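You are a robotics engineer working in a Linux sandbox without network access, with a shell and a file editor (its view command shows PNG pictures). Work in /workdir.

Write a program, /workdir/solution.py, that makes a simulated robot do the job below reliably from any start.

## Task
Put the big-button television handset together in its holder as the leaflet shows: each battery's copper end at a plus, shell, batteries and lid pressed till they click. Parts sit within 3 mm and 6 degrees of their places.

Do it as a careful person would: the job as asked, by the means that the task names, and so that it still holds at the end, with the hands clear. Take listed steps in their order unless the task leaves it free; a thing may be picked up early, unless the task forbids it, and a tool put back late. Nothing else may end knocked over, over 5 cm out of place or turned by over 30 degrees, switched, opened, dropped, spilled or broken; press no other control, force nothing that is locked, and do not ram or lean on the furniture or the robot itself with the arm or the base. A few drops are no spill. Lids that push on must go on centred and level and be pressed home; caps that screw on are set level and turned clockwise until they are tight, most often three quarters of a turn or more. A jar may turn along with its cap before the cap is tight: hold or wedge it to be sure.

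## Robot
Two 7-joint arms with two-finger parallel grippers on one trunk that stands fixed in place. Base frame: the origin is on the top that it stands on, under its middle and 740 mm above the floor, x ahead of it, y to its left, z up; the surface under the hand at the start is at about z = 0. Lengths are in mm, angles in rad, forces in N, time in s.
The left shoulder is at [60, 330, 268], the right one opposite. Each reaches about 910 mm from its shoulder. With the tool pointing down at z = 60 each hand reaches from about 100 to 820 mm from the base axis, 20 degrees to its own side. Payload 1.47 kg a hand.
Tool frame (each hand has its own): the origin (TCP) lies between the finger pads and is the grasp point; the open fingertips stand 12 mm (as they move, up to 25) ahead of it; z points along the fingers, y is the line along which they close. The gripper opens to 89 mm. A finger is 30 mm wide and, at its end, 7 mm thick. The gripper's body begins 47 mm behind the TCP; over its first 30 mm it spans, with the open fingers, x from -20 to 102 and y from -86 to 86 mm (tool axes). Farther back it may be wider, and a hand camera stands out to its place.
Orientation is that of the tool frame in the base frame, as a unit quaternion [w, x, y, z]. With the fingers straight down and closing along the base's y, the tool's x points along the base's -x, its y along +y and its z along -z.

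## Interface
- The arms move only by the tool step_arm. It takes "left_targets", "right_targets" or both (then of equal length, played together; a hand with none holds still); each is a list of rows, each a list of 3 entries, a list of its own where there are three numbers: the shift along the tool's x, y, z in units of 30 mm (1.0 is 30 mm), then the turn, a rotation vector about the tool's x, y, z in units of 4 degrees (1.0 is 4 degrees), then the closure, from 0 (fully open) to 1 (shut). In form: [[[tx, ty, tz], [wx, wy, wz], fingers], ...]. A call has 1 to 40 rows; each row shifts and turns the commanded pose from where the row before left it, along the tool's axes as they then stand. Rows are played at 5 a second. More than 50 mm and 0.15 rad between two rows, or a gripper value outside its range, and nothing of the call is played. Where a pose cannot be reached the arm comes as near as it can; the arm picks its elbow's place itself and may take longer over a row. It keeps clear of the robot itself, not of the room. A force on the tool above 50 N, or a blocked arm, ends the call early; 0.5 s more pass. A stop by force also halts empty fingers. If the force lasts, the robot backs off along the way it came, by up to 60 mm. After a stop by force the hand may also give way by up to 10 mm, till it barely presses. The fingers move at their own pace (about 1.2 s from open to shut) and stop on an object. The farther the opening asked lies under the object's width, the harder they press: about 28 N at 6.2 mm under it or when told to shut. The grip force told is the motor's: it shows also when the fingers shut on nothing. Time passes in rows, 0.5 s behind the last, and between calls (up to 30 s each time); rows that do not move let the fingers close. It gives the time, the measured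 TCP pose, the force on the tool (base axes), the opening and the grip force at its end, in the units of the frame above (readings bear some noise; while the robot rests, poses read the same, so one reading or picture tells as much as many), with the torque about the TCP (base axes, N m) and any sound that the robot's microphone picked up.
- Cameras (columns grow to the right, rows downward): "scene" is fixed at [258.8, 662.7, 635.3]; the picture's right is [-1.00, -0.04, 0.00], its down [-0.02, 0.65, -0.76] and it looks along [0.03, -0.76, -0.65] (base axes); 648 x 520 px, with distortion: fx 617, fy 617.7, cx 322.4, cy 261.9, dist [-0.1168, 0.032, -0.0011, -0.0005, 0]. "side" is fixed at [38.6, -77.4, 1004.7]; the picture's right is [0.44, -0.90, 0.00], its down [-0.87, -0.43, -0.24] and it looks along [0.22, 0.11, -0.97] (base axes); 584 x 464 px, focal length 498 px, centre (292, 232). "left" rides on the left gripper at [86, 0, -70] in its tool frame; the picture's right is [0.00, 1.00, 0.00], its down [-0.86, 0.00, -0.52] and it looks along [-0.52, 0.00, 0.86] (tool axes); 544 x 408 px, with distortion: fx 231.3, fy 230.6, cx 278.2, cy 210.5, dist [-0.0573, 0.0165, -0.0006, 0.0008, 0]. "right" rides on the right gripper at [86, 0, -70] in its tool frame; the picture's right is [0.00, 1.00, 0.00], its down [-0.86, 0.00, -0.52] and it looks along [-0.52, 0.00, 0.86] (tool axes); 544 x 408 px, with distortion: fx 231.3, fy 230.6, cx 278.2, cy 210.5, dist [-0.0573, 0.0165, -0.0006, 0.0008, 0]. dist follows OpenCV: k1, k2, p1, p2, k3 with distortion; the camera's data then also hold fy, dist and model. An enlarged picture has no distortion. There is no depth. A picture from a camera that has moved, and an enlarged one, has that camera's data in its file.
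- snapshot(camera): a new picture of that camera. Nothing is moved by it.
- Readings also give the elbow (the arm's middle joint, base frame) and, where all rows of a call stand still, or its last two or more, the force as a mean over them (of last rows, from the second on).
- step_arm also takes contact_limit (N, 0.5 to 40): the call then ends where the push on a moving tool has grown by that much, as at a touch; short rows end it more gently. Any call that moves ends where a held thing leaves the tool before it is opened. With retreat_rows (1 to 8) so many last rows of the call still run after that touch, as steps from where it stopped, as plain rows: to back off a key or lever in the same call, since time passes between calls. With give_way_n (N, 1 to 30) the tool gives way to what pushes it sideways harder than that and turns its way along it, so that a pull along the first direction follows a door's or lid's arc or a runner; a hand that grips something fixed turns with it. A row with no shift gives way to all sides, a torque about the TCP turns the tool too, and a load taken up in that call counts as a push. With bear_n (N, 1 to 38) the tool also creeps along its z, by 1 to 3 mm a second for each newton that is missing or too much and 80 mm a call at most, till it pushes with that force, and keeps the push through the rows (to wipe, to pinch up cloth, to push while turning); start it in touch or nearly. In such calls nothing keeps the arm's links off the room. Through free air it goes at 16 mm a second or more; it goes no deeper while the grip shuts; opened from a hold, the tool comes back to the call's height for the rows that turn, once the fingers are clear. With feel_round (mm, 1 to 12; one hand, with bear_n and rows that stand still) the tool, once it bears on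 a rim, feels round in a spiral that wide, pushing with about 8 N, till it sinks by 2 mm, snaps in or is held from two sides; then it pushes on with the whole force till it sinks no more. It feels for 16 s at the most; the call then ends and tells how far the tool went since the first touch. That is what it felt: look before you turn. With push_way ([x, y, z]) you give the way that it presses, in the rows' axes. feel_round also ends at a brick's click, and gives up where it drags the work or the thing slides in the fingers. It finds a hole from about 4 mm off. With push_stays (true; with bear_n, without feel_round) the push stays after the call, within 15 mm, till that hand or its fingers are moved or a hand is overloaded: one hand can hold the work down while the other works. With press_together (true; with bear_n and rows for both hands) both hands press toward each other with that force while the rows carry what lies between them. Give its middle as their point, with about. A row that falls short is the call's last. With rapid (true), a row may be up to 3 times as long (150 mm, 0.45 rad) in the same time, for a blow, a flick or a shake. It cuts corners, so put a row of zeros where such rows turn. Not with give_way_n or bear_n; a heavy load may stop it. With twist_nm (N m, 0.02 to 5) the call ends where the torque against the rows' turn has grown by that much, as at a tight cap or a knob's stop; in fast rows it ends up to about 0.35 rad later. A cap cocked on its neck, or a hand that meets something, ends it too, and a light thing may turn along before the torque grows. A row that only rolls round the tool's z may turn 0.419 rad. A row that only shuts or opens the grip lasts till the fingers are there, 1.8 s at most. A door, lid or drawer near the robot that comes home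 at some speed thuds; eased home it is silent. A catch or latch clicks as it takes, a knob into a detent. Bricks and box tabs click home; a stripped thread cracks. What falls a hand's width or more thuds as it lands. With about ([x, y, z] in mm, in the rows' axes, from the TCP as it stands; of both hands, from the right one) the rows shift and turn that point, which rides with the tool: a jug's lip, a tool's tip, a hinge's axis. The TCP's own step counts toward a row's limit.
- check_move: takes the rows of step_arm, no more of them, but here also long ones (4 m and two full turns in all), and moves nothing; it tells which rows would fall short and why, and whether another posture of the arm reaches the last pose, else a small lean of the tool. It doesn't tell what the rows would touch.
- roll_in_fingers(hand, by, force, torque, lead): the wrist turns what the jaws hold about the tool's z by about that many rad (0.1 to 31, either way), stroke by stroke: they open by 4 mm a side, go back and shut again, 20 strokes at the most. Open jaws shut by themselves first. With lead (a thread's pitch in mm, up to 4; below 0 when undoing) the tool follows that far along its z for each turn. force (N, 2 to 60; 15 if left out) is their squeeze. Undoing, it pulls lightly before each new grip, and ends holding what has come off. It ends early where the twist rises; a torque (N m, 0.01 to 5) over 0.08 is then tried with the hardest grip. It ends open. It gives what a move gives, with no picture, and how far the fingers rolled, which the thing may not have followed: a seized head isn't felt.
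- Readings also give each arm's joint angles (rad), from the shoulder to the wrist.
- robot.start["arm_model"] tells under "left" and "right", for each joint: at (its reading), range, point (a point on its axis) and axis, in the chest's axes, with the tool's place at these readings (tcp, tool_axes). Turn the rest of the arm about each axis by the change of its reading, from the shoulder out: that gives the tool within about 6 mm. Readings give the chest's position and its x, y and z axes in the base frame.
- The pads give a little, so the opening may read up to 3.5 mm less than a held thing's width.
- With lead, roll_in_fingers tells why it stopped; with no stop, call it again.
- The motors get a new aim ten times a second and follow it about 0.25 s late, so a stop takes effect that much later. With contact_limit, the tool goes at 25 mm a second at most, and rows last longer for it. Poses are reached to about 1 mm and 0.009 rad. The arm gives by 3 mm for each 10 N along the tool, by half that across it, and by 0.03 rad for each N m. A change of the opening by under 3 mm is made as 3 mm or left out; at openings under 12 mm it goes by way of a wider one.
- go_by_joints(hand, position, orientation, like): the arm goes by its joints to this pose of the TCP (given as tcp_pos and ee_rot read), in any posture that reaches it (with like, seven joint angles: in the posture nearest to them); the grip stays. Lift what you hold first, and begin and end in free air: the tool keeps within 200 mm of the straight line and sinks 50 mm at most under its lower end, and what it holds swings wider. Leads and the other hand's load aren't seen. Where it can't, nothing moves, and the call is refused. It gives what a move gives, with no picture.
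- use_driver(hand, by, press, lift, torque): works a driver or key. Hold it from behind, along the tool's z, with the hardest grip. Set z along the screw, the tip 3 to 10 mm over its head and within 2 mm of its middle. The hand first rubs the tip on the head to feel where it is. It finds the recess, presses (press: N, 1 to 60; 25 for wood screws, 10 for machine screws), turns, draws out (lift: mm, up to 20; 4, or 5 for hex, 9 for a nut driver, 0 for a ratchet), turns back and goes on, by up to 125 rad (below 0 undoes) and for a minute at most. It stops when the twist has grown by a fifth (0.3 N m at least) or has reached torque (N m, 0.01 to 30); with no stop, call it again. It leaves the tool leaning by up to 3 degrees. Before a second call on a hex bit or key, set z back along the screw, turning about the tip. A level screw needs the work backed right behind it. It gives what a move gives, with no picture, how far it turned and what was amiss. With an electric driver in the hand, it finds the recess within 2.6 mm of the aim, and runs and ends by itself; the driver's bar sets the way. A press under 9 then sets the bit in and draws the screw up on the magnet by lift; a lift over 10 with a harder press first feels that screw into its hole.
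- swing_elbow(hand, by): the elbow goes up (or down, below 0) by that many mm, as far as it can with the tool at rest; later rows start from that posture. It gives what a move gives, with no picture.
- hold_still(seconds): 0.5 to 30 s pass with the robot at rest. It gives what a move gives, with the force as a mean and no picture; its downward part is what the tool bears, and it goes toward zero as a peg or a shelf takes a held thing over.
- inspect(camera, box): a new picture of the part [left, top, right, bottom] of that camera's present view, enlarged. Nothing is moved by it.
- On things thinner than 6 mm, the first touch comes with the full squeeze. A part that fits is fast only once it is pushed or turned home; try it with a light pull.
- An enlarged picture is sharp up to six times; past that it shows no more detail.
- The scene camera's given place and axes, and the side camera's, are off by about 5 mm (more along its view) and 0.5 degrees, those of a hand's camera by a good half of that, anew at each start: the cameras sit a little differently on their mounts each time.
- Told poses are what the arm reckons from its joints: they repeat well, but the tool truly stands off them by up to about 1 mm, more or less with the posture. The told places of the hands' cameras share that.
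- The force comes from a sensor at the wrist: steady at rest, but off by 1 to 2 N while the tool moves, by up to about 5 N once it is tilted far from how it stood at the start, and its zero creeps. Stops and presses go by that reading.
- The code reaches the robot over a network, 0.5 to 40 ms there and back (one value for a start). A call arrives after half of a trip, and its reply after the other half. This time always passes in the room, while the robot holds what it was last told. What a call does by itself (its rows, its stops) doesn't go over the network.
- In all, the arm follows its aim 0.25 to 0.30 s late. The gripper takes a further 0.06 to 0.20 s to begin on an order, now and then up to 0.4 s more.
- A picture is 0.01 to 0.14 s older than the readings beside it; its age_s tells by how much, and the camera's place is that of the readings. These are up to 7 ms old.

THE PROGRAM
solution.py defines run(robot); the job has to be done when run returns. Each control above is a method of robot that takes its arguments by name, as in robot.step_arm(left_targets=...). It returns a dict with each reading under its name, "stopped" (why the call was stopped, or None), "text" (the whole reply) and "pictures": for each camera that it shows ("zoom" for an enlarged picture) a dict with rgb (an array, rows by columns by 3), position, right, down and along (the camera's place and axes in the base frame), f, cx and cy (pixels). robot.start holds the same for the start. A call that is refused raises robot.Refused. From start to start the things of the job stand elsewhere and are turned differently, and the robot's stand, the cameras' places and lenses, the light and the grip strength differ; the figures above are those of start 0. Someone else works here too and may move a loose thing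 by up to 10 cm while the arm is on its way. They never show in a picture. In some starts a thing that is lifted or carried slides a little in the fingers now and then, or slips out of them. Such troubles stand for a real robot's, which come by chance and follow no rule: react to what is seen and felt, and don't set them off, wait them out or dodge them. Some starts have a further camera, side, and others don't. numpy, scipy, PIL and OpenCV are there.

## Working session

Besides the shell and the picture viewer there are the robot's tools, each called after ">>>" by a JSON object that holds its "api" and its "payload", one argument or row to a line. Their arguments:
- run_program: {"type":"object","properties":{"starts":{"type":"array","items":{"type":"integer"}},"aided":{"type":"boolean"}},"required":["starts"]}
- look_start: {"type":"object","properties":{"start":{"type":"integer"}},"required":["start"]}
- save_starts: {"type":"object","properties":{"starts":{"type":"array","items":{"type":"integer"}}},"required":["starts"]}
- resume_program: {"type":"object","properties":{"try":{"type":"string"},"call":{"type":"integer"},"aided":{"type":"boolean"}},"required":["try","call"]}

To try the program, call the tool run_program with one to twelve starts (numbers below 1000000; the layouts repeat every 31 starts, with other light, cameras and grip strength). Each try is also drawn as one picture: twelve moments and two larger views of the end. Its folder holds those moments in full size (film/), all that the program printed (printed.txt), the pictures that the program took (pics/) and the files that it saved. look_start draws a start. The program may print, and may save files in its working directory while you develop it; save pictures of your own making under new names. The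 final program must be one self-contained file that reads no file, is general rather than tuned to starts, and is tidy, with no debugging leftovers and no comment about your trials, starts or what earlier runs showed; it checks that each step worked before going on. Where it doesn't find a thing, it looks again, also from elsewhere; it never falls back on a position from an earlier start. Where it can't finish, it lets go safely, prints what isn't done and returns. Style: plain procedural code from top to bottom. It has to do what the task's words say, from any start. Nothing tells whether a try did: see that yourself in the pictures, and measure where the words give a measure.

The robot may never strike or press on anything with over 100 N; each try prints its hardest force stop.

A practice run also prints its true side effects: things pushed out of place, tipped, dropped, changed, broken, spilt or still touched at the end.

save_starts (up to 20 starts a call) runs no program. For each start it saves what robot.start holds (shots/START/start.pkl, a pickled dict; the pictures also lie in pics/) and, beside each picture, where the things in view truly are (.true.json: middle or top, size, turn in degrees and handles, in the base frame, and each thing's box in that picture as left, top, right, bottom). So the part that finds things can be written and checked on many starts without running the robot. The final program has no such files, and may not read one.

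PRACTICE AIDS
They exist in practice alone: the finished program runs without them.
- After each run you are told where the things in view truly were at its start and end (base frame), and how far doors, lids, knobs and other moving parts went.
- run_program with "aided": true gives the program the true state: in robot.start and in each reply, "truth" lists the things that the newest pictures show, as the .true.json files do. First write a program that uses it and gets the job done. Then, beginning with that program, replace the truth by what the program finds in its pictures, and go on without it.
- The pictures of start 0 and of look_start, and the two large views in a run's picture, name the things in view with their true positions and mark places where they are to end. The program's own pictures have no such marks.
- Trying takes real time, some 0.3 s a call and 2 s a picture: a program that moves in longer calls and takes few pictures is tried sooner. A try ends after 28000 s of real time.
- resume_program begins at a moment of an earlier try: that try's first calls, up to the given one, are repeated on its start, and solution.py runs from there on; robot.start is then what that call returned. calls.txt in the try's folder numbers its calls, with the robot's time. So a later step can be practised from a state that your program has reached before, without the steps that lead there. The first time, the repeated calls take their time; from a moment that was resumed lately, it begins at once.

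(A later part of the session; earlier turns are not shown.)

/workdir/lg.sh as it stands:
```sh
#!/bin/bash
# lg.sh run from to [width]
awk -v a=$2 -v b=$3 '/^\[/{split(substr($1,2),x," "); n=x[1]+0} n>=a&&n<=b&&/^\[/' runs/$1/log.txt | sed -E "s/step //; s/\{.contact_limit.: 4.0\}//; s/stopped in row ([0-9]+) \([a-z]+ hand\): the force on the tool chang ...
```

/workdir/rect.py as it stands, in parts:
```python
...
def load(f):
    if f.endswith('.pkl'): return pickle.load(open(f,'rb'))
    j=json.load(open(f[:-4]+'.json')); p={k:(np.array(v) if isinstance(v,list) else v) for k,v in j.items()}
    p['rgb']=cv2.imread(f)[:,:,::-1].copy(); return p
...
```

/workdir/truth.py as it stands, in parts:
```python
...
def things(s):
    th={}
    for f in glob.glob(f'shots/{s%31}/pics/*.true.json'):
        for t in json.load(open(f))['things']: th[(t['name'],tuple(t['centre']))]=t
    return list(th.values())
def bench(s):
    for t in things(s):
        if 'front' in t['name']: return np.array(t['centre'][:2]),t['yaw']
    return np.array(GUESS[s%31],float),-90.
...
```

```bash
cd /workdir; ls runs | tail -8; ./lg.sh 016_start14 0 135 170 | grep -v "fit#" | tail -75
```

```text
015_start10
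015_start12
015_start14
015_start9
016_start10
016_start14
016_start2
016_start9
[22 27s] r go/calibrate 15 (-1.32,9.58,197.04 y94.80 t0.2,0.0) F [-0.2 0. -0.4] o 88.7 J-0.1,-0.5,0.8 
[25 28s] swin r raise_elbow/go/calibrate 0 (-1.32,9.88,197.14 y94.69 t0.1,0.1) F [ 0. -0.2 -0.1] o 88.7 J0.2,-0.4,0.5 {'hand': 'right', 'by': 300} 
[26 31s] r go/calibrate 10 (28.87,-38.43,86.24 y34.30 t0.1,-0.1) F [ 0.1 0.2 -0.1] o 88.7 J0.1,-0.4,0.8 
[29 32s] swin r raise_elbow/go/calibrate 0 (28.57,-38.33,86.74 y34.45 t0.1,0.1) F [-0.2 -0.1 -0.3] o 88.7 J0.2,-0.4,0.6 {'hand': 'right', 'by': 300} 
[30 36s] r go/calibrate 16 (45.08,7.27,94.24 y-65.64 t0.2,0.0) F [-0.3 0.1 0.1] o 88.7 J-0.2,-0.4,0.9 
[33 37s] swin r raise_elbow/go/calibrate 0 (44.88,7.27,94.34 y-65.64 t0.2,0.0) F [-0.2 -0.1 0.2] o 88.7 J0.3,-0.3,0.4 {'hand': 'right', 'by': 300} 
[34 39s] r go/calibrate 5 (-13.43,-75.52,154.04 y-45.60 t0.3,-0.0) F [-0.5 0.3 0.2] o 88.7 J0.5,-0.5,0.4 
[36 39s] mount [-1.05 -0.93 -0.59] [ 0.1 -0.05 -0.19] 0.9976 bench (305.15,-89.93,0.01 y-90.05 t0.0,0.0)
[37 40s] swin r raise_elbow/go/look_for 0 (-13.26,-76.17,153.89 y-45.54 t0.3,-0.0) F [ 0. 0. -0.1] o 88.7 J0.8,-0.5,0.2 {'hand': 'right', 'by': 300} 
[38 45s] r go/look_for 23 (0.33,-68.85,249.99 y89.94 t14.8,-0.0) F [-0.6 0. -0.8] o 88.7 J1.3,-0.5,-0.4 
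[54 49s] swin r raise_elbow/go/look_for 0 (-0.07,-68.95,250.19 y89.83 t14.8,-0.0) F [-0.6 -0.1 -0.6] o 88.7 J1.0,-0.5,-0.2 {'hand': 'right', 'by': 300} 
[55 50s] r go/look_for 4 (0.32,44.85,255.09 y89.82 t0.2,-0.3) F [ 0.2 0. -0.1] o 88.7 J1.0,-0.3,-0.2 
[60 50s] ==== plan round button right 180 0 (-167.70,34.59,-0.01 y-99.24 t0.0,0.0)
[61 53s] r go/hover 8 (-168.07,35.19,70.29 y80.54 t0.1,0.1) F [-0.3 0.2 -0.2] o 27.5 J1.0,0.3,-0.1 
[62 53s] !!!! FAILED locate round button
[63 55s] r go/look_for 8 (0.23,-70.15,249.69 y90.15 t14.8,0.1) F [-0.3 0.2 -0.5] o 88.7 J1.0,-0.5,-0.2 
[65 55s] ==== plan round button right 270 0 (-162.69,-25.77,-0.01 y167.47 t-0.0,0.0)
[66 58s] r go/hover 8 (-163.01,-25.51,69.69 y77.65 t-0.1,-0.2) F [-0.2 0.1 -0.1] o 27.9 J1.1,0.2,-0.0 
[68 59s] r slide/grasp 3 (-163.41,-25.91,48.49 y76.61 t0.1,0.2) F [-0.1 0.2 -0.2] o 22.1 J1.1,0.3,-0.0 
[69 61s] r creep/grasp 8 (-163.41,-26.11,34.59 y76.61 t0.1,0.2) F [-0.4 0.2 -0.2] o 22.1 J1.1,0.3,-0.0 
[70 62s] r set_opening/holding/gras 1 (-163.31,-26.11,34.59 y76.61 t0.1,0.2) F [-0.5 -0.1 -0.1] o 8.2 J1.1,0.3,-0.0 
[71 66s] r go/put_in 14 (73.56,10.01,57.09 y89.82 t-0.1,-0.3) F [-0.2 0. -0.2] o 7.5 J0.9,-0.2,-0.3 
[74 67s] r slide/lower_in 2 (72.56,11.01,53.89 y89.71 t0.0,0.1) F [-0.2 -0.2 -0.2] o 7.5 J0.9,-0.2,-0.3 
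[75 68s] r creep/lower_in 4 (72.65,11.21,50.29 y89.82 t0.0,0.1) F [-0.3 -0.3 0.1] o 7.5 J0.9,-0.2,-0.3 TOUCH 4
[76 78s] r bear/lower_in 5 (71.86,8.91,45.49 y89.59 t-0.6,-0.6) F [ 0.7 -0.8 0.2] o 7.5 J0.9,-0.2,-0.3 {'bear_n': 6, 'feel_round': 3} stopped in row 5 (right hand): it sa
[77 79s] r set_opening/let_go/put_i 1 (71.96,8.91,45.39 y89.59 t-0.6,-0.6) F [-0.3 -0.2 -0.4] o 15.6 J0.9,-0.2,-0.3 
[78 80s] r slide/lift/let_go 4 (72.16,8.91,75.59 y89.59 t-0.7,-0.6) F [ 0.2 0.2 -0.4] o 15.6 J0.8,-0.3,-0.3 
[79 81s] r go/hover 3 (72.45,11.91,80.79 y90.17 t-0.1,-0.0) F [-0.1 0.2 -0.1] o 31.6 J0.8,-0.3,-0.3 
[80 81s] ==== plan first rocker right 90 -22 (-76.41,-232.35,-0.01 y-168.19 t0.0,0.0)
[81 87s] r go/hover 26 (-78.23,-223.83,69.39 y-78.12 t-22.0,0.0) F [-0.6 0.2 -0.7] o 34.7 J0.8,-0.1,0.5 
[83 88s] r slide/grasp 3 (-78.43,-223.13,48.29 y-78.10 t-22.0,-0.4) F [-0.4 0.1 -0.7] o 27.5 J0.8,0.0,0.5 
[84 90s] r creep/grasp 8 (-78.13,-222.13,33.89 y-78.21 t-22.0,-0.4) F [-0.6 0.2 -0.7] o 27.5 J0.8,0.1,0.5 
[85 92s] r set_opening/holding/gras 1 (-78.13,-222.43,33.99 y-78.21 t-22.0,0.2) F [-0.6 -0.1 -0.3] o 13.6 J0.8,0.1,0.5 
[86 93s] r set_opening/holding/set_ 1 (-78.13,-222.43,33.99 y-78.21 t-22.0,0.2) F [-0.8 -0.1 -0.4] o 13.6 J0.8,0.1,0.5 
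[87 95s] r go/set_down 7 (-82.87,-179.93,49.09 y-77.67 t-21.9,-0.0) F [-0.8 -0.2 -1. ] o 13.6 J0.7,0.1,0.5 
[88 96s] r set_opening/holding/set_ 1 (-82.77,-179.93,49.29 y-77.67 t-21.9,-0.0) F [-0.9 -0.3 -0.3] o 13.6 J0.7,0.1,0.5 
[89 98s] r creep/set_down 10 (-82.97,-179.43,34.09 y-77.67 t-21.9,-0.0) F [-0.3 -0.1 0. ] o 13.6 J0.7,0.1,0.5 TOUCH 10
[90 99s] r set_opening/let_go/set_d 1 (-82.97,-179.53,33.99 y-77.67 t-21.9,-0.0) F [-0.7 -0.1 -0.9] o 22.4 J0.7,0.1,0.5 
[91 101s] r slide/lift/let_go 4 (-83.07,-179.53,63.69 y-77.67 t-21.9,-0.0) F [-0.7 0.1 -0.7] o 22.4 J0.7,0.0,0.5 
[91 101s] ==== plan first rocker right 90 0 (-80.80,-189.58,0.00 y-167.95 t0.0,0.0)
[92 102s] r go/hover 6 (-80.26,-189.63,69.39 y-77.77 t-0.1,-0.1) F [ 0. -0.1 -0.3] o 33.7 J0.8,-0.2,0.7 
[94 104s] r slide/grasp 3 (-80.66,-188.23,48.69 y-77.77 t-0.1,-0.1) F [ 0. 0.1 -0.2] o 27.5 J0.7,-0.1,0.7 
[95 106s] r creep/grasp 8 (-80.86,-188.13,35.19 y-77.77 t-0.1,-0.1) F [ 0. 0.3 -0.1] o 27.5 J0.7,-0.1,0.7 
[96 107s] r set_opening/holding/gras 1 (-80.96,-188.13,35.29 y-77.77 t-0.1,-0.1) F [0. 0.1 0.2] o 13.6 J0.7,-0.1,0.7 
[97 110s] r go/put_in 14 (40.65,12.88,57.89 y-90.18 t0.1,0.1) F [ 0. 0.1 -0.3] o 13.6 J0.4,-0.1,0.3 
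[100 112s] r slide/lower_in 2 (40.35,11.98,53.99 y-90.06 t0.1,0.1) F [-0.1 -0.2 -0.4] o 13.6 J0.4,-0.1,0.3 
[101 113s] r creep/lower_in 4 (39.85,12.28,49.39 y-90.18 t0.1,0.1) F [-0.3 0.2 -0.1] o 13.6 J0.4,-0.1,0.3 
[102 114s] r set_opening/let_go/put_i 1 (39.95,12.38,50.09 y-90.18 t0.1,0.1) F [-0.1 -0.1 -0.2] o 22.4 J0.4,-0.1,0.3 
[103 115s] r slide/lift/let_go 4 (39.55,12.28,79.69 y-90.06 t0.1,0.1) F [-0.2 -0.3 -0.1] o 22.4 J0.4,-0.2,0.3 
[104 116s] r go/hover 2 (39.45,12.38,80.69 y-90.06 t0.1,0.1) F [0.1 0. 0. ] o 37.7 J0.4,-0.2,0.3 
[105 116s] ==== plan second rocker right 90 0 (-188.91,72.86,-0.01 y-162.10 t0.0,-0.0)
[106 118s] r go/hover 7 (-188.70,72.57,69.59 y-72.11 t-0.0,0.1) F [ 0.3 -0.1 -0.6] o 33.7 J0.6,0.5,0.4 
[108 119s] r slide/grasp 3 (-188.60,72.57,48.79 y-72.11 t-0.0,0.1) F [-0.3 0. -0.4] o 27.5 J0.6,0.5,0.4 
[109 121s] r creep/grasp 8 (-188.50,72.27,34.89 y-72.11 t-0.0,0.1) F [-0.3 0.2 0. ] o 27.5 J0.6,0.5,0.3 
[110 123s] r set_opening/holding/gras 1 (-188.60,72.37,35.19 y-72.11 t-0.0,0.0) F [-0.3 0. 0.4] o 13.6 J0.6,0.5,0.3 
[111 126s] r go/put_in 15 (39.58,-14.42,56.19 y-89.95 t-0.2,-0.0) F [ 0. 0.4 -0.2] o 13.6 J0.4,-0.2,0.3 
[114 127s] r slide/lower_in 2 (39.68,-13.72,53.19 y-89.95 t-0.2,-0.0) F [0. 0. 0.] o 13.6 J0.4,-0.2,0.3 
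[115 129s] r creep/lower_in 4 (39.48,-13.52,48.99 y-89.95 t-0.2,-0.0) F [ 0. -0.2 -0.2] o 13.6 J0.4,-0.2,0.3 
[116 130s] r set_opening/let_go/put_i 1 (39.48,-13.62,48.99 y-89.95 t0.3,-0.0) F [ 0. 0. -0.3] o 22.4 J0.4,-0.2,0.3 
[117 131s] r slide/lift/let_go 4 (39.98,-13.92,79.49 y-90.06 t0.3,-0.0) F [-0.1 -0.4 0. ] o 22.4 J0.4,-0.3,0.3 
[118 132s] r go/hover 2 (39.78,-12.62,80.59 y-90.06 t-0.2,0.0) F [-0.3 0.1 -0.3] o 37.7 J0.4,-0.3,0.3 
[119 132s] ==== plan big button right 90 0 (-196.96,-23.08,-0.01 y-145.02 t-0.0,0.0)
[120 134s] r go/hover 7 (-196.71,-22.84,70.19 y-55.14 t0.2,0.1) F [-0.3 0. -0.3] o 31.6 J0.6,0.3,0.5 
[122 135s] r slide/grasp 3 (-196.81,-22.54,48.99 y-55.29 t0.2,0.1) F [ 0.1 0. -0.3] o 25.5 J0.6,0.4,0.5 
[123 138s] r creep/grasp 9 (-196.81,-22.44,35.09 y-55.29 t-0.2,-0.2) F [-0.1 -0.1 -0.2] o 25.5 J0.6,0.4,0.4 
[124 139s] r set_opening/holding/gras 1 (-196.81,-22.44,35.19 y-55.25 t-0.2,-0.3) F [ 0.2 0.2 -0.2] o 11.6 J0.6,0.4,0.4 
[125 140s] swin r raise_elbow/go/put_in 0 (-196.81,-22.44,35.19 y-55.29 t-0.2,-0.2) F [-0.1 0. 0.2] o 11.6 J0.6,0.4,0.4 {'hand': 'right', 'by': 300} 
[126 143s] r go/put_in 13 (1.77,-1.15,56.79 y-90.41 t0.0,0.1) F [-0.4 -0.2 -0.6] o 11.6 J0.4,-0.1,0.4 
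[129 144s] r slide/lower_in 2 (1.77,-0.65,53.99 y-89.72 t-0.0,0.1) F [-0.3 0.2 -0.2] o 11.6 J0.4,-0.1,0.4 
[130 145s] r creep/lower_in 4 (1.87,-0.25,48.89 y-89.72 t-0.0,0.1) F [-0.3 0. -0.4] o 11.6 J0.4,-0.1,0.4 
[131 146s] r set_opening/let_go/put_i 1 (1.87,-0.25,48.79 y-89.72 t-0.0,0.1) F [-0.1 0.2 -0.3] o 20.4 J0.4,-0.1,0.4 
[132 148s] r slide/lift/let_go 4 (1.47,-0.85,79.39 y-89.72 t-0.0,0.1) F [ 0. -0.1 -0.1] o 20.4 J0.4,-0.2,0.4 
[133 148s] r go/hover 2 (1.37,-0.65,80.29 y-90.29 t0.0,0.1) F [-0.1 -0.2 -0.1] o 35.7 J0.4,-0.2,0.4 
[134 148s] ==== plan orange button right 270 0 (-232.16,214.02,-0.01 y141.54 t-0.0,0.0)
[135 153s] r go/hover 20 (-232.43,214.13,70.19 y51.62 t0.1,-0.0) F [-0.4 0.1 -0.1] o 27.5 J0.5,0.9,0.5 
```

```bash
cd /workdir; grep -n "50\b.*N\|force" runs/016_start14/log.txt | grep -v "changed" | cut -c1-260 | head; cat runs/016_start14/printed.txt | cut -c1-1500; ls runs/016_start14 | grep -v "fit\|state"
```

```text
178:[160 190s] step l slide/grasp 3 (-232.23,214.83,66.09 y141.59 t-0.2,-0.2) F [-0.3  0.   0.4] o 22.4 J2.7,-0.5,-2.3  stopped in row 3 (left hand): the force on the tool passed its limit at 50 N (the readings are from after the stop) 
264:left_force: [-0.1, 0.0, 0.3]
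267:left_grip_force: 0.0
279:left_force: [0.0, 0.0, 0.2]
282:left_grip_force: 0.0
295:left_force: [-0.2, 0.1, -0.2]
298:left_grip_force: 0.0
310:left_force: [-0.2, 0.0, 0.3]
313:left_grip_force: 0.1
325:left_force: [-0.5, 0.1, 0.2]
62 locate round button fit43; 91 set_down first rocker; 138 grasp orange button fit62; 147 grasp orange button fit63; 154 grasp orange button fit64; 161 grasp orange button fit65; 237 go None; 243 go None; 249 go None; 255 go None; 261 go None; 319 go None; 322 go None; 326 go None; 329 go None; 332 go None; 335 go None; 338 go None; 341 go None; 344 go None; 347 go None; Stopped: the first battery would not go in. Not fitted: first battery, second battery, battery lid
348 go None; 
calls.txt
film
film.png
log.txt
pics
printed.txt
solution.py
```

```bash
cd /workdir; ./lg.sh 016_start14 134 175 200; sed -n '250,285p' runs/016_start14/log.txt | cut -c1-260
```

```text
[134 148s] fit#61 in_place BIG 0.91 (1.93,-0.66,11.15 y-179.51 t0.0,0.1) d (-0.31,0.10,0.04 y0.41 t0.0,0.1)
[134 148s] ==== plan orange button right 270 0 (-232.16,214.02,-0.01 y141.54 t-0.0,0.0)
[135 153s] r go/hover 20 (-232.43,214.13,70.19 y51.62 t0.1,-0.0) F [-0.4 0.1 -0.1] o 27.5 J0.5,0.9,0.5 
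[136 153s] fit#62 locate SQUARE 0.92 (-232.60,213.93,0.01 y141.42 t-0.0,0.0) d (0.29,0.34,0.02 y-0.12 t-0.0,0.0)
[137 154s] r slide/grasp 3 (-231.73,214.53,48.89 y51.62 t0.1,-0.1) F [ 0. 0.2 -0.2] o 21.8 J0.5,0.9,0.5 
[138 156s] r creep/grasp 9 (-232.93,213.73,41.19 y51.62 t-0.4,0.0) F [-0.5 -0.1 0. ] o 21.8 J0.5,0.9,0.5 TOUCH 7
[138 156s] !!!! FAILED grasp orange button
[139 157s] r set_opening/let_go/pick_ 1 (-232.83,213.73,41.39 y51.63 t-0.2,0.4) F [-0.6 0.4 0.1] o 29.6 J0.5,0.9,0.5 
[140 158s] r slide/lift/let_go 4 (-231.93,213.93,70.89 y51.62 t-0.1,0.4) F [-0.1 0.1 -0.4] o 29.6 J0.5,0.9,0.5 
[141 160s] swin r raise_elbow/go/park 0 (-232.53,214.53,71.49 y51.26 t0.0,0.4) F [-0.1 -0.3 -0.7] o 29.6 J0.5,0.9,0.4 {'hand': 'right', 'by': 300} 
[142 165s] r go/park 23 (597.11,-151.50,298.89 y-15.06 t0.1,-0.2) F [-0.1 0. -0.3] o 29.6 J-0.4,-0.6,-0.8 
[142 165s] ==== plan orange button left 270 0 (-232.60,213.93,0.01 y141.42 t-0.0,0.0)
[143 166s] swin l raise_elbow/go/hover 0 (-604.10,73.89,299.69 y150.31 t-0.1,-0.1) F [-0.5 0. 0.2] o 88.7 J-0.1,-0.4,-0.3 {'hand': 'left', 'by': 300} 
[144 171s] l go/hover 15 (-233.53,214.93,68.59 y51.52 t0.1,0.1) F [-0.4 0.1 0.6] o 28.6 J2.5,-0.7,-2.0 
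[145 171s] fit#63 locate SQUARE 0.95 (-232.52,213.67,0.04 y141.69 t-0.0,0.0) d (-0.22,0.15,0.03 y0.27 t-0.0,0.0)
[146 172s] l slide/grasp 3 (-231.83,212.53,49.39 y51.52 t0.1,0.1) F [-0.2 0.2 0.3] o 22.4 J2.5,-0.7,-2.0 
[147 174s] l creep/grasp 9 (-232.33,213.63,41.79 y51.99 t-0.2,0.1) F [-0.5 0.4 0.7] o 22.4 J2.5,-0.7,-2.1 TOUCH 7
[147 174s] !!!! FAILED grasp orange button
[148 175s] l set_opening/let_go/pick_ 1 (-232.33,213.53,41.79 y51.99 t-0.2,0.1) F [-0.3 0.4 0.6] o 30.3 J2.5,-0.7,-2.1 
[149 176s] l slide/lift/let_go 4 (-232.93,212.73,71.79 y51.99 t-0.2,0.1) F [-0.5 -0.3 0.3] o 30.3 J2.5,-0.7,-2.0 
[149 176s] ==== plan orange button left 270 0 (-232.52,213.67,0.04 y141.69 t-0.0,0.0)
[150 177s] swin l raise_elbow/go/hover 0 (-232.53,212.93,71.79 y51.99 t-0.3,-0.0) F [ 0. -0.2 0.3] o 30.3 J2.6,-0.5,-2.2 {'hand': 'left', 'by': 300} 
[151 178s] l go/hover 4 (-232.63,213.93,69.89 y51.52 t0.2,-0.2) F [-0.3 0.1 0.5] o 27.2 J2.6,-0.6,-2.1 
[152 178s] fit#64 locate SQUARE 0.95 (-232.36,213.68,0.07 y141.52 t-0.0,0.0) d (-0.13,-0.11,0.03 y-0.17 t0.0,-0.0)
[153 180s] l slide/grasp 3 (-232.13,213.23,48.69 y51.52 t-0.1,0.0) F [-0.2 -0.1 0.3] o 22.4 J2.6,-0.6,-2.1 
[154 182s] l creep/grasp 8 (-231.83,214.13,39.69 y51.41 t-0.4,0.0) F [-0.2 0.2 0.7] o 22.4 J2.5,-0.7,-2.1 TOUCH 7
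[154 182s] !!!! FAILED grasp orange button
[155 183s] l set_opening/let_go/pick_ 1 (-232.83,213.13,39.59 y51.41 t-0.4,0.0) F [-0.1 0.1 0.3] o 30.3 J2.5,-0.7,-2.1 
[156 184s] l slide/lift/let_go 4 (-232.23,213.23,69.49 y51.41 t-0.4,0.0) F [-0.3 0. 0.4] o 30.3 J2.5,-0.7,-2.0 
[156 184s] ==== plan orange button left 0 0 (-232.36,213.68,0.07 y141.52 t-0.0,0.0)
[157 185s] swin l raise_elbow/go/hover 0 (-231.73,213.33,69.69 y51.52 t0.1,-0.0) F [-0.5 0.2 0.5] o 30.3 J2.6,-0.5,-2.2 {'hand': 'left', 'by': 300} 
[158 189s] l go/hover 15 (-232.13,213.53,69.79 y141.64 t0.2,0.5) F [-0.6 0.3 0.3] o 27.2 J2.7,-0.5,-2.3 
[159 189s] fit#65 locate SQUARE 0.95 (-232.77,213.37,0.11 y141.63 t-0.0,0.0) d (-0.56,-0.04,0.04 y0.12 t0.0,0.0)
[160 190s] l slide/grasp 3 (-232.23,214.83,66.09 y141.59 t-0.2,-0.2) F [-0.3 0. 0.4] o 22.4 J2.7,-0.5,-2.3 stopped in row 3 (left hand): the force on the tool passed its limit at 50 N (the readings ar
[161 191s] l creep/grasp 17 (-231.83,214.83,66.69 y141.49 t-0.2,-0.4) F [-0.1 0. 0.8] o 22.1 J2.7,-0.5,-2.3 TOUCH 2
[161 191s] !!!! FAILED grasp orange button
[162 192s] l set_opening/let_go/pick_ 1 (-232.53,214.03,66.09 y141.49 t-0.2,-0.5) F [-3.1 1.7 0.8] o 29.6 J2.7,-0.5,-2.3 
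[163 193s] l slide/lift/let_go 4 (-231.23,214.83,96.89 y141.49 t-0.2,-0.4) F [-0.1 0. 0.4] o 29.9 J2.6,-0.4,-2.2 
[163 193s] ==== plan orange button left 270 0 (-232.77,213.37,0.11 y141.63 t-0.0,0.0)
[164 194s] swin l raise_elbow/go/hover 0 (-232.23,215.33,96.49 y141.49 t-0.2,-0.4) F [-0.4 0.1 0.4] o 29.9 J2.7,-0.4,-2.3 {'hand': 'left', 'by': 300} 
[165 197s] l go/hover 14 (-232.73,213.63,69.09 y51.62 t0.2,-0.2) F [-0.1 0.2 0.5] o 26.9 J2.5,-0.7,-2.0 
[166 197s] fit#66 locate SQUARE 0.96 (-232.48,213.54,0.15 y141.69 t0.0,0.0) d (-0.12,-0.31,0.04 y0.06 t0.0,-0.0)
[167 198s] l slide/grasp 3 (-232.33,213.83,48.39 y51.62 t0.2,-0.2) F [-0.3 0.1 0.5] o 22.1 J2.5,-0.7,-2.1 
[168 201s] l creep/grasp 8 (-232.63,213.93,34.99 y51.62 t0.2,-0.2) F [-0.1 -0.1 0.3] o 22.1 J2.5,-0.7,-2.1 
[169 202s] l set_opening/holding/gras 1 (-232.63,213.93,34.99 y51.62 t0.2,-0.2) F [-0.1 -0.1 0.3] o 8.2 J2.5,-0.7,-2.1 
[170 203s] swin l raise_elbow/go/put_in 0 (-232.93,213.53,34.99 y51.77 t0.1,-0.3) F [-0.1 0.1 1.3] o 7.5 J2.8,-0.5,-2.4 {'hand': 'left', 'by': 300} 
[171 207s] l go/put_in 16 (-29.95,11.62,56.79 y89.94 t0.1,-0.0) F [-0.3 0.2 0.5] o 7.5 J3.0,-0.6,-2.0 
[172 207s] fit#67 sits_well SQUARE 0.74 (-29.43,11.53,21.95 y179.94 t0.0,0.1) d (-0.52,-0.09,0.00 y0.00 t0.0,0.0)
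[173 207s] fit#68 measure_base shell 0.62 (-0.09,-0.44,0.38 y0.06 t-0.0,-0.0) d (0.30,0.12,0.26 y-0.02 t-0.0,0.0)
[174 208s] l slide/lower_in 2 (-30.15,12.62,54.49 y89.94 t0.1,-0.0) F [-0.4 0.1 0.7] o 7.5 J3.0,-0.6,-2.0 
[175 209s] l creep/lower_in 4 (-30.25,12.12,49.39 y90.05 t0.1,0.0) F [-0.4 0.1 0.4] o 7.5 J3.0,-0.7,-2.0 
[227 262s] step l set_opening/let_go/put_i 1 (-57.52,-13.11,48.99 y90.05 t-0.2,0.1) F [-0.4 -0.1  0.1] o 15.6 J2.9,-0.5,-2.0   
[228 263s] step l slide/lift/let_go 4 (-57.62,-13.61,79.29 y90.05 t-0.2,0.1) F [-0.2  0.  -0.1] o 15.6 J2.8,-0.5,-1.8   
[229 264s] swin l raise_elbow/go/hover 0 (-57.62,-13.51,79.29 y90.05 t-0.2,0.1) F [0. 0. 0.] o 15.6 J2.9,-0.3,-1.9 {'hand': 'left', 'by': 300}  
[230 265s] step l go/hover 2 (-57.42,-13.21,80.99 y89.59 t-0.2,0.1) F [-0.1  0.1  0.2] o 31.6 J2.9,-0.3,-1.9   
[231 265s] fit#81 in_place SQUARE 0.92 (-57.53,-13.47,11.51 y89.59 t-0.0,0.0) d (-0.11,0.21,0.06 y-0.31 t-0.0,0.0)
[231 265s] ==== plan circuit board left 90 0 (59.39,113.67,11.97 y-0.27 t0.0,-0.0)
[232 266s] swin l raise_elbow/go/hover 0 (-57.42,-13.31,81.09 y89.59 t-0.2,0.1) F [ 0.  -0.2 -0.1] o 31.6 J3.0,-0.3,-2.0 {'hand': 'left', 'by': 300}  
[233 267s] step l go/hover 3 (-0.83,-0.96,91.19 y89.59 t0.3,-0.0) F [-0.1  0.2  0.3] o 59.5 J3.1,-0.6,-1.9   
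[235 267s] fit#82 measure_base shell 0.82 (0.75,-0.82,0.35 y-0.04 t-0.0,-0.0) d (0.04,0.15,-0.10 y0.06 t-0.0,0.0)
[236 268s] swin l raise_elbow/go/hover 0 (-0.83,-1.06,91.19 y89.59 t0.3,-0.0) F [-0.1  0.2  0.2] o 59.5 J3.1,-0.6,-1.9 {'hand': 'left', 'by': 300}  
[237 269s] step l go/hover 5 (34.60,69.88,83.69 y89.82 t0.1,-0.1) F [-0.1  0.   0.3] o 39.4 J3.1,-1.3,-1.6   
[237 269s] GO FAILED left (57.39,113.68,75.47 y89.73 t0.0,-0.0) at (34.60,69.88,83.69 y89.82 t0.1,-0.1) [ 3.06 -1.33 -1.6   1.78 -1.34  1.5  -1.46] [348.0, 300.1, 336.8] time_s: 269.4
left_tcp_pos: [375.0, -124.6, 83.7]
left_ee_rot: [-0.001, 0.002, 1.0, -0.001]
left_force: [-0.1, 0.0, 0.3]
left_torque: [-0.01, -0.01, -0.01]
left_opening: 39.4
left_grip_force: 0.0
left_joint angles: [3.061, -1.328, -1.595, 1.775, -1.335, 1.496, -1.461]
left_elbow: [348.0, 300.1, 336.
[237 269s] ==== plan circuit board left 180 0 (59.39,113.67,11.97 y-0.27 t0.0,-0.0)
[238 270s] swin l raise_elbow/go/hover 0 (34.60,69.88,83.59 y89.82 t0.1,-0.1) F [0.  0.  0.2] o 39.4 J3.1,-1.3,-1.6 {'hand': 'left', 'by': 300}  
[239 273s] step l go/hover 13 (-1.53,-1.16,90.89 y179.97 t0.1,-0.2) F [0.1 0.1 0.1] o 59.5 J2.9,-1.1,-1.6   
[241 273s] fit#83 measure_base shell 0.88 (0.36,-0.63,0.47 y-0.03 t-0.0,-0.0) d (-0.39,0.19,0.12 y0.01 t-0.0,-0.0)
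[242 275s] swin l raise_elbow/go/hover 0 (-1.43,-0.86,90.49 y179.89 t-0.0,-0.2) F [-0.4 -0.2  0. ] o 59.5 J3.1,-0.6,-1.9 {'hand': 'left', 'by': 300}  
[243 276s] step l go/hover 5 (34.40,69.58,83.29 y-179.95 t-0.1,0.1) F [0.  0.  0.2] o 35.7 J3.1,-1.4,-1.6   
[243 276s] GO FAILED left (57.39,113.68,75.47 y179.73 t0.0,0.0) at (34.40,69.58,83.29 y-179.95 t-0.1,0.1) [ 3.06 -1.35 -1.58  1.77 -1.36  1.52  0.12] [349.0, 300.0, 330.7] time_s: 276.5
left_tcp_pos: [374.7, -124.4, 83.3]
left_ee_rot: [0.0, -0.707, 0.707, 0.001]
left_force: [0.0, 0.0, 0.2]
left_torque: [-0.01, 0.0, 0.01]
left_opening: 35.7
left_grip_force: 0.0
left_joint angles: [3.063, -1.354, -1.576, 1.773, -1.358, 1.524, 0.119]
left_elbow: [349.0, 300.0, 330.7]
lef
```

View /workdir/runs/016_start14/film.png

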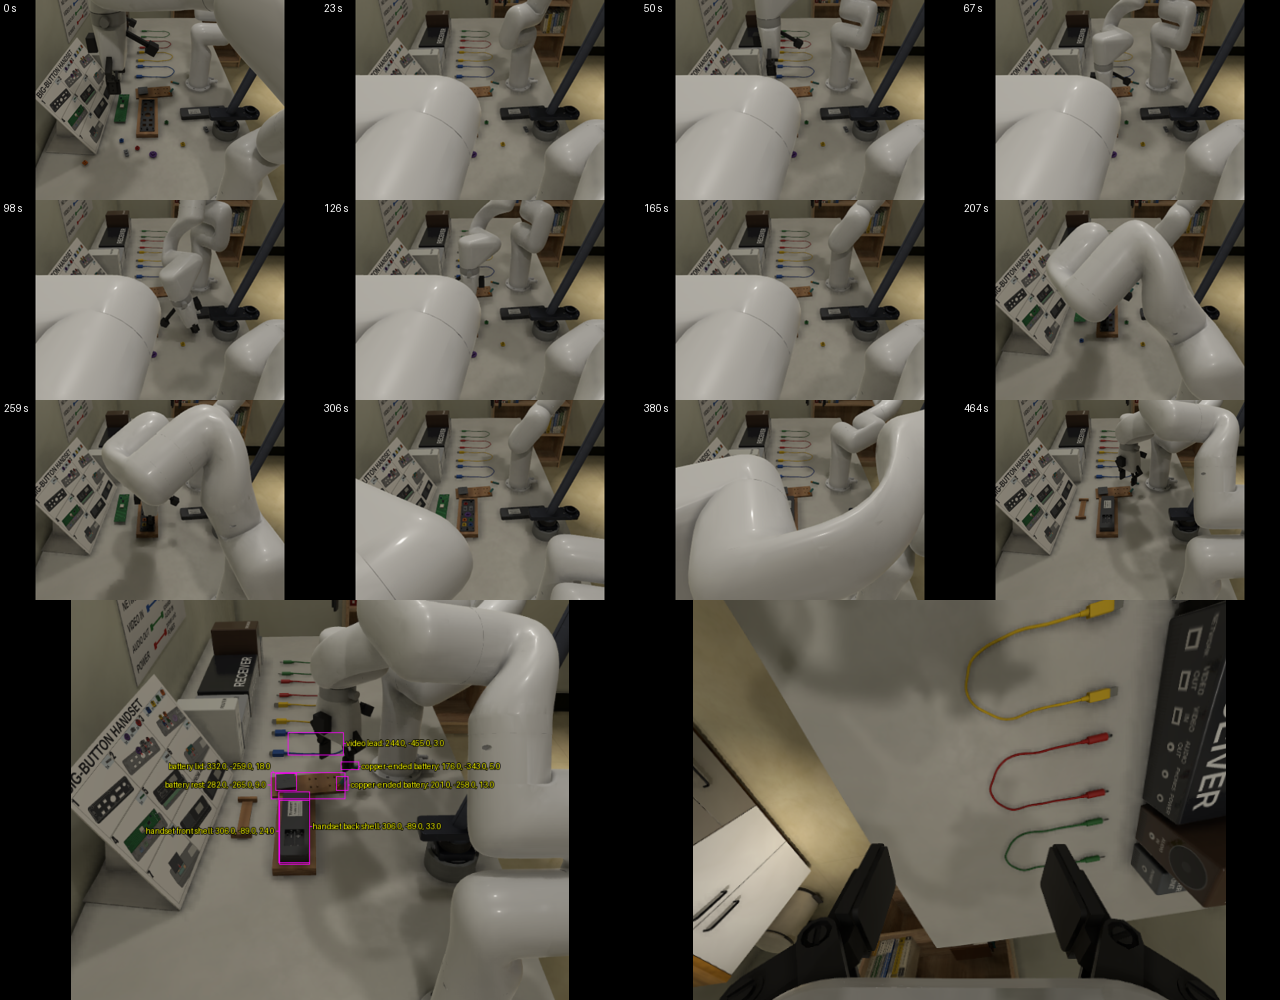

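```bash
cd /workdir; ./lg.sh 016_start14 255 335 200 | grep -v "fit#" | awk '{print}' | sed -E 's/F \[[^]]*\]//' | cut -c1-125 | grep -v "creep\|set_open\|bear"; cat truth.py | head -30
```

```text
[255 288s] l go/hover 5 (33.90,69.78,83.69 y89.94 t0.3,-0.2)  o 39.4 J3.1,-1.4,-1.6 
[255 288s] GO FAILED left (57.39,113.68,75.47 y89.73 t0.0,-0.0) at (33.90,69.78,83.69 y89.94 t0.3,-0.2) [ 3.06 -1.38 -1.56 1.
[255 288s] ==== plan circuit board left 0 0 (59.39,113.67,11.97 y-0.27 t0.0,-0.0)
[256 289s] swin l raise_elbow/go/hover 0 (33.80,69.48,83.59 y89.94 t0.0,0.1)  o 39.4 J3.1,-1.3,-1.6 {'hand': 'left', 'by': 30
[257 297s] l go/hover 35 (-2.43,0.24,90.09 y-4.08 t0.3,0.3)  o 59.5 J3.1,-0.6,-1.9 
[260 298s] swin l raise_elbow/go/hover 0 (-2.34,0.44,90.09 y-4.16 t0.3,0.3)  o 59.5 J3.1,-0.6,-1.9 {'hand': 'left', 'by': 300
[261 299s] l go/hover 5 (1.36,10.05,90.29 y-4.16 t-0.2,0.3)  o 35.7 J3.1,-0.7,-1.9 
[261 299s] GO FAILED left (57.39,113.68,75.47 y-0.27 t-0.0,-0.0) at (1.36,10.05,90.29 y-4.16 t-0.2,0.3) [ 3.06 -0.66 -1.93 2.
[262 300s] swin l raise_elbow/go/park 0 (1.36,10.05,90.29 y-4.16 t-0.2,0.3)  o 35.7 J3.1,-0.7,-1.9 {'hand': 'left', 'by': 300
[263 306s] l go/park 30 (-604.80,74.39,301.19 y150.15 t-0.0,0.3)  o 35.7 J1.8,-1.8,-0.5 
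[263 306s] ==== plan circuit board right 90 0 (59.39,113.67,11.97 y-0.27 t0.0,-0.0)
[264 308s] swin r raise_elbow/go/hover 0 (596.71,-150.80,298.89 y-15.06 t0.1,-0.2)  o 29.6 J-0.7,-0.4,-0.5 {'hand': 'right', 
[265 311s] r go/hover 15 (-1.73,-1.96,90.89 y89.82 t0.1,-0.3)  o 59.5 J0.2,-0.2,0.6 
[268 313s] r go/hover 5 (57.26,113.80,75.39 y89.82 t0.1,-0.2)  o 39.4 J0.0,0.1,0.4 
[271 314s] r slide/grasp 3 (56.56,113.70,54.09 y89.71 t0.2,0.3)  o 33.7 J0.0,0.1,0.4 
[274 320s] r go/put_in 10 (-1.83,-0.06,65.49 y89.71 t-0.1,0.0)  o 20.1 J0.2,-0.1,0.6 
[277 321s] r slide/lower_in 2 (-2.23,0.04,62.49 y89.71 t-0.2,0.0)  o 20.1 J0.2,-0.1,0.6 
[280 326s] r slide/lift/let_go 4 (-3.13,0.14,85.79 y89.71 t-0.2,0.0)  o 27.9 J0.2,-0.2,0.6 
[281 327s] r go/hover 2 (-1.53,-0.06,90.29 y89.71 t-0.2,0.1)  o 43.9 J0.2,-0.2,0.6 
[283 327s] ==== plan back shell right 0 0 (18.37,-233.24,-0.00 y94.00 t0.0,-0.0)
[284 330s] r go/hover 13 (0.67,-0.35,86.79 y-0.03 t-0.0,-0.2)  o 59.8 J0.0,-0.2,0.8 
[287 331s] swin r raise_elbow/go/hover 0 (0.67,-0.45,86.69 y-0.03 t-0.0,-0.2)  o 59.8 J0.0,-0.2,0.8 {'hand': 'right', 'by': 3
[288 336s] r go/hover 19 (19.08,-232.94,63.79 y94.18 t0.1,-0.1)  o 76.2 J1.1,-0.7,0.6 
[291 337s] r slide/grasp 3 (19.48,-235.64,43.09 y94.18 t0.1,0.0)  o 70.0 J1.1,-0.5,0.6 
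[294 343s] swin r raise_elbow/go/put_in 0 (18.68,-235.94,28.19 y94.18 t0.1,0.1)  o 56.1 J1.4,-0.4,0.1 {'hand': 'right', 'by':
[295 349s] r go/put_in 27 (1.56,0.65,69.59 y-0.27 t-0.0,0.0)  o 56.1 J0.9,-0.1,-0.1 
[298 350s] r slide/lower_in 2 (0.66,0.65,66.19 y-0.11 t-0.2,0.0)  o 56.1 J0.9,-0.1,-0.1 
[302 362s] r slide/lift/let_go 4 (1.76,0.45,82.39 y0.46 t0.1,0.2)  o 63.9 J0.9,-0.2,-0.1 
[303 362s] r go/hover 2 (0.97,0.15,86.79 y-0.11 t0.1,0.2)  o 79.9 J0.9,-0.2,-0.1 
[307 365s] r go/press_home 2 (2.36,1.15,79.69 y-0.11 t0.2,0.2)  o 0.0 J0.9,-0.1,-0.1 
[311 373s] r slide/lift/press_home 4 (2.46,0.75,87.59 y0.46 t0.1,0.2)  o 0.0 J0.8,-0.2,-0.1 
[312 374s] r go/hover 2 (0.57,0.15,86.09 y-0.27 t-0.0,-0.2)  o 42.2 J0.8,-0.2,-0.1 
[315 378s] r go/park 17 (597.40,-148.70,300.89 y-14.74 t0.1,-0.3)  o 80.2 J0.4,-1.2,-0.9 
[315 378s] ==== plan first battery left 180 0 (253.33,-130.07,5.22 y63.34 t-0.0,-0.0)
[316 380s] swin l raise_elbow/go/hover 0 (-604.80,74.59,301.09 y150.15 t-0.1,0.4)  o 35.7 J0.4,-0.5,-0.7 {'hand': 'left', 'by
[317 383s] l go/hover 14 (-49.63,-6.20,93.19 y-179.62 t-0.6,0.1)  o 59.5 J0.7,0.1,0.3 
[319 386s] l go/hover 10 (233.48,-121.44,77.89 y-120.55 t-0.0,-0.1)  o 30.9 J1.3,0.8,0.2 
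[319 386s] GO FAILED left (253.33,-130.07,62.52 y-116.66 t-0.0,0.0) at (233.48,-121.44,77.89 y-120.55 t-0.0,-0.1) [ 1.27 0.84
[319 386s] ==== plan first battery left 90 0 (253.33,-130.07,5.22 y63.34 t-0.0,-0.0)
[320 391s] l go/hover 21 (-49.43,-6.20,92.79 y90.28 t0.1,0.2)  o 59.5 J0.4,0.1,0.6 
[322 393s] l go/hover 10 (158.05,-91.61,81.89 y133.38 t-0.0,0.1)  o 63.6 J0.9,0.6,0.5 
[322 393s] GO FAILED left (253.33,-130.07,60.73 y153.34 t0.0,0.0) at (158.05,-91.61,81.89 y133.38 t-0.0,0.1) [ 0.93 0.65 0.47
[322 393s] ==== plan first battery left 0 0 (253.33,-130.07,5.22 y63.34 t-0.0,-0.0)
[323 394s] swin l raise_elbow/go/hover 0 (157.75,-91.21,82.39 y133.23 t-0.0,-0.0)  o 63.6 J1.1,0.6,0.2 {'hand': 'left', 'by':
[324 400s] l go/hover 30 (-49.73,-7.80,93.99 y0.70 t0.2,0.0)  o 59.5 J1.4,0.1,-0.4 
[326 407s] l go/hover 40 (173.56,-97.19,83.19 y142.00 t-0.1,0.1)  o 30.9 J1.1,0.6,0.2 
[326 407s] GO FAILED left (253.33,-130.07,62.52 y63.34 t0.0,-0.0) at (173.56,-97.19,83.19 y142.00 t-0.1,0.1) [ 1.14 0.64 0.23
[326 407s] ==== plan first battery left 270 0 (253.33,-130.07,5.22 y63.34 t-0.0,-0.0)
[327 411s] l go/hover 18 (-49.83,-8.50,91.29 y-89.72 t-0.1,0.1)  o 59.5 J1.1,0.1,-0.1 
[329 413s] l go/hover 10 (232.88,-122.04,77.29 y-30.77 t0.4,-0.2)  o 63.6 J1.5,0.9,-0.2 
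[329 413s] GO FAILED left (253.33,-130.07,60.73 y-26.66 t-0.0,-0.0) at (232.88,-122.04,77.29 y-30.77 t0.4,-0.2) [ 1.51 0.85 -
[329 413s] ==== plan first battery left 180 0 (253.33,-130.07,5.22 y63.34 t-0.0,-0.0)
[330 418s] l go/hover 21 (-49.43,-7.20,93.59 y-179.87 t-0.0,0.2)  o 59.5 J0.9,0.1,0.1 
[332 420s] l go/hover 10 (233.08,-121.74,79.29 y-120.69 t0.0,0.1)  o 30.9 J1.4,0.8,0.0 
[332 420s] GO FAILED left (253.33,-130.07,62.52 y-116.66 t-0.0,0.0) at (233.08,-121.74,79.29 y-120.69 t0.0,0.1) [ 1.37 0.83 0
[332 420s] ==== plan first battery left 90 0 (253.33,-130.07,5.22 y63.34 t-0.0,-0.0)
[333 426s] l go/hover 27 (-49.03,-6.50,93.09 y90.17 t-0.2,-0.0)  o 59.5 J0.8,0.1,0.2 
[335 428s] l go/hover 10 (156.65,-90.81,82.49 y133.02 t-0.2,0.2)  o 63.6 J1.2,0.6,0.1 
[335 428s] GO FAILED left (253.33,-130.07,60.73 y153.34 t0.0,0.0) at (156.65,-90.81,82.49 y133.02 t-0.2,0.2) [ 1.24 0.59 0.08
[335 428s] ==== plan first battery left 0 0 (253.33,-130.07,5.22 y63.34 t-0.0,-0.0)
import json,glob,numpy as np
GUESS={11:(305,10),13:(305,-90),14:(305,-90),18:(355,-140),21:(355,-140),26:(305,10)}
def things(s):
    th={}
    for f in glob.glob(f'shots/{s%31}/pics/*.true.json'):
        for t in json.load(open(f))['things']: th[(t['name'],tuple(t['centre']))]=t
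    return list(th.values())
def bench(s):
    for t in things(s):
        if 'front' in t['name']: return np.array(t['centre'][:2]),t['yaw']
    return np.array(GUESS[s%31],float),-90.
if __name__=='__main__':
    D={}
    for s in range(31):
        c,y=bench(s); a=np.radians(y); R=np.array([[np.cos(a),np.sin(a)],[-np.sin(a),np.cos(a)]])
        for t in things(s):
            q=R@(np.array(t['centre'][:2])-c); D.setdefault(t['name'],[]).append([*q,t['centre'][2],(t['yaw']-y+180)%360-180,*t['size'],min(np.hypot(t['centre'][0]-60,t['centre'][1]-k) for k in(330,-330)),np.hypot(*t['centre'][:2])])
    np.set_printoptions(precision=0,suppress=True,linewidth=150)
    for k,v in D.items(): v=np.array(v); print(k,len(v),'\n   ',v.min(0),'\n   ',v.max(0))
    print(np.array(D['handset back shell'])[:,3])
```

```bash
cd /workdir; python - <<'E'
import pickle,json,glob,numpy as np
S=pickle.load(open('shots/14/start.pkl','rb'))
m=S['arm_model']['left']
for k,v in m.items(): print(k,v if k!='joints' else '')
for j in m.get('joints',[]): print(j)
names=set()
for f in glob.glob('shots/*/pics/*.true.json'):
    d=json.load(open(f))
    for t in (d if isinstance(d,list) else d.get('things',[])): names.add(t['name'])
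print(names)
E
```

```text
at [1.06919, -0.43127, -0.39654, 2.07886, -0.16389, 1.46608, -2.41938]
range [[-3.05433, 3.05433], [-2.02458, 2.05949], [-3.05433, 3.05433], [-0.05236, 3.15905], [-3.05433, 3.05433], [-1.65806, 3.10669], [-3.05433, 3.05433]]
point [[60.0, 330.0, 0.0], [60.0, 330.0, 0.0], [1.1, 437.4, 266.2], [40.0, 408.6, 286.5], [309.8, 187.3, 326.5], [309.8, 187.3, 326.5], [366.8, 137.1, 229.4]]
axis [[0.0, 0.0, -1.0], [0.8768, 0.4808, 0.0], [0.201, -0.3665, -0.9084], [0.6401, 0.7511, -0.1615], [-0.7456, 0.658, 0.1051], [0.6617, 0.7497, 0.0008], [0.0, -0.0011, 1.0]]
slides [False, False, False, False, False, False, False]
tcp [366.8, 137.3, 79.6]
tool_axes [[-1.0, 0.0009, 0.0], [0.0009, 1.0, 0.0011], [0.0, 0.0011, -1.0]]
{'big round button', 'circuit board', 'copper-ended battery', 'battery rest', 'disc player', 'handset leaflet', 'battery lid', 'handset back shell', 'ribbed rest', 'square button', 'round button', 'video plug', 'rocker button', 'router', 'handset front shell'}
```

```bash
cd /workdir; python truth.py; python - <<'E'
from truth import *
for s in range(31):
    c,y=bench(s); a=np.radians(y); R=np.array([[np.cos(a),np.sin(a)],[-np.sin(a),np.cos(a)]])
    o=[]
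    for t in things(s):
        q=R@(np.array(t['centre'][:2])-c)
        if 'leaflet' in t['name']: o.insert(0,f"L({q[0]:.0f},{q[1]:.0f},{(t['yaw']-y+180)%360-180:.0f})")
        if 'button' in t['name'] and q[1]>110: o.append(f"b({q[0]:.0f},{q[1]:.0f})")
        if ('button' in t['name'] or 'ended' in t['name'] or 'lid' in t['name']):
            d=min(np.hypot(t['centre'][0]-60,t['centre'][1]-k) for k in(330,-330))
            if d<200: o.append(f"{t['name'][:4]}:{d:.0f}")
    print(s,c,y,*o)
E
```

```text
round button 31 
    [-235.  -37.    8. -179.   18.   18.   15.  240.  348.] 
    [-60. 138.   8. 167.  18.  18.  15. 530. 606.]
rocker button 62 
    [-315. -246.    8. -168.   30.   15.   15.  140.   74.] 
    [-77. 143.   8. 164.  30.  15.  15. 482. 585.]
big round button 31 
    [-199. -166.    8. -149.   28.   28.   15.  250.  187.] 
    [-52.  97.   8. 150.  28.  28.  15. 473. 532.]
square button 124 
    [-322. -231.    8. -180.   16.   16.   15.  155.  143.] 
    [ 47. 214.   8. 176.  16.  16.  15. 510. 633.]
circuit board 31 
    [-51.  83.  17.  -7. 184.  48.  10. 330. 409.] 
    [ 59. 119.  17.   7. 184.  48.  10. 609. 732.]
handset back shell 31 
    [ -89. -236.   10. -171.  196.   56.   20.  186.  128.] 
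    [ 126. -139.   10.  179.  196.   56.   20.  572.  765.]
copper-ended battery 62 
    [  72. -221.    5. -174.   44.   10.   10.  117.  195.] 
    [282.  91.  13. 173.  44.  10.  10. 717. 925.]
battery lid 31 
    [162. -58.  18. -16.  55.  45.   8. 263. 367.] 
    [239. 109.  18.  18.  55.  45.   8. 683. 880.]
handset leaflet 24 
    [-88. 246. 133.  -4. 420. 193. 265. 372. 554.] 
    [ 36. 275. 133.   3. 420. 193. 265. 721. 790.]
handset front shell 25 
    [  0.   0.  24.   0. 196.  56.  19. 389. 357.] 
    [  0.   0.  24.   0. 196.  56.  19. 540. 707.]
battery rest 16 
    [164. -75.   9. -13.  76. 170.  18. 220. 374.] 
    [234.  48.   9.  12.  76. 170.  18. 636. 830.]
router 9 
    [298. 219.  80.   0.  62. 150. 160. 466. 598.] 
    [298. 219.  80.   0.  62. 150. 160. 525. 722.]
ribbed rest 13 
    [-36.  90.   6.  -5. 128.  44.  12. 330. 410.] 
    [ 54. 119.   6.   6. 128.  44.  12. 580. 700.]
disc player 1 
    [422. 219.  43.   0. 160. 150.  85. 498. 733.] 
    [422. 219.  43.   0. 160. 150.  85. 498. 733.]
video plug 3 
    [313.  52.   6.   0.  20.  12.  49. 307. 539.] 
    [313.  53.   6.   0.  20.  12.  49. 368. 609.]
[ -19.   13. -165.  -20.  -42.  172.  163.   28.   -3.   66.   27.   22.  138.   63.   94.    8. -171. -153.  104.  119.  154.   87.    9. -111.
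 -169.  -10.   -8.  -59.  146.   13.  179.]
0 [355. -40.] -90.0 L(-45,259,-4) b(-105,123) copp:199 copp:181
1 [355.  60.] -90.0 L(5,255,0) rock:199 b(-134,117)
2 [355. -40.] -90.0 b(-145,132)
3 [355. -40.] -90.0 L(-45,263,-3)
4 [355. -40.] -90.0 L(-37,273,1) b(-217,138) rock:196
5 [355. -40.] -90.0 L(26,254,2) b(-168,114) b(-214,171) copp:186
6 [355. -40.] -90.0 L(5,265,-2) b(-128,116) b(-218,117)
7 [355. -40.] -90.0 L(24,254,1) b(-201,110)
8 [355.  60.] -90.0 L(-35,252,-1) b(-171,122)
9 [355. -40.] -90.0 copp:137
10 [355. -40.] -90.0 L(15,254,0)
11 [305.  10.] -90.0 L(14,267,0) rock:197 b(-277,129) b(-210,134)
12 [414. 492.] 45.0 L(-18,270,0) b(-197,113) rock:170 squa:155
13 [305. -90.] -90.0 L(-48,247,1) copp:187
14 [305. -90.] -90.0 L(20,265,-4) b(-233,214) copp:158 copp:117
15 [355.  60.] -90.0 L(-82,246,1) b(-245,118)
16 [355.  60.] -90.0 L(-54,252,-2) rock:169
17 [ 562. -343.] -45.0 L(-41,253,-2)
18 [ 355. -140.] -90.0 copp:178
19 [355. -40.] -90.0 L(-4,262,0) b(-203,128)
20 [355. -40.] -90.0 L(-2,275,0) b(-178,143)
21 [ 355. -140.] -90.0 L(-88,249,0) copp:160
22 [ 598. -378.] -45.0 b(-146,111)
23 [ 562. -343.] -45.0 L(36,254,1) b(-218,113)
24 [355. -40.] -90.0 L(21,254,3) copp:141
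25 [355. -40.] -90.0 L(15,260,-3) rock:160 copp:127 copp:186
26 [305.  10.] -90.0 L(4,264,2) rock:140 b(-239,143) copp:178
27 [355. -40.] -90.0
28 [355. -40.] -90.0 L(4,258,-3)
29 [355. -40.] -90.0 b(-218,122) copp:175
30 [355. -40.] -90.0
```

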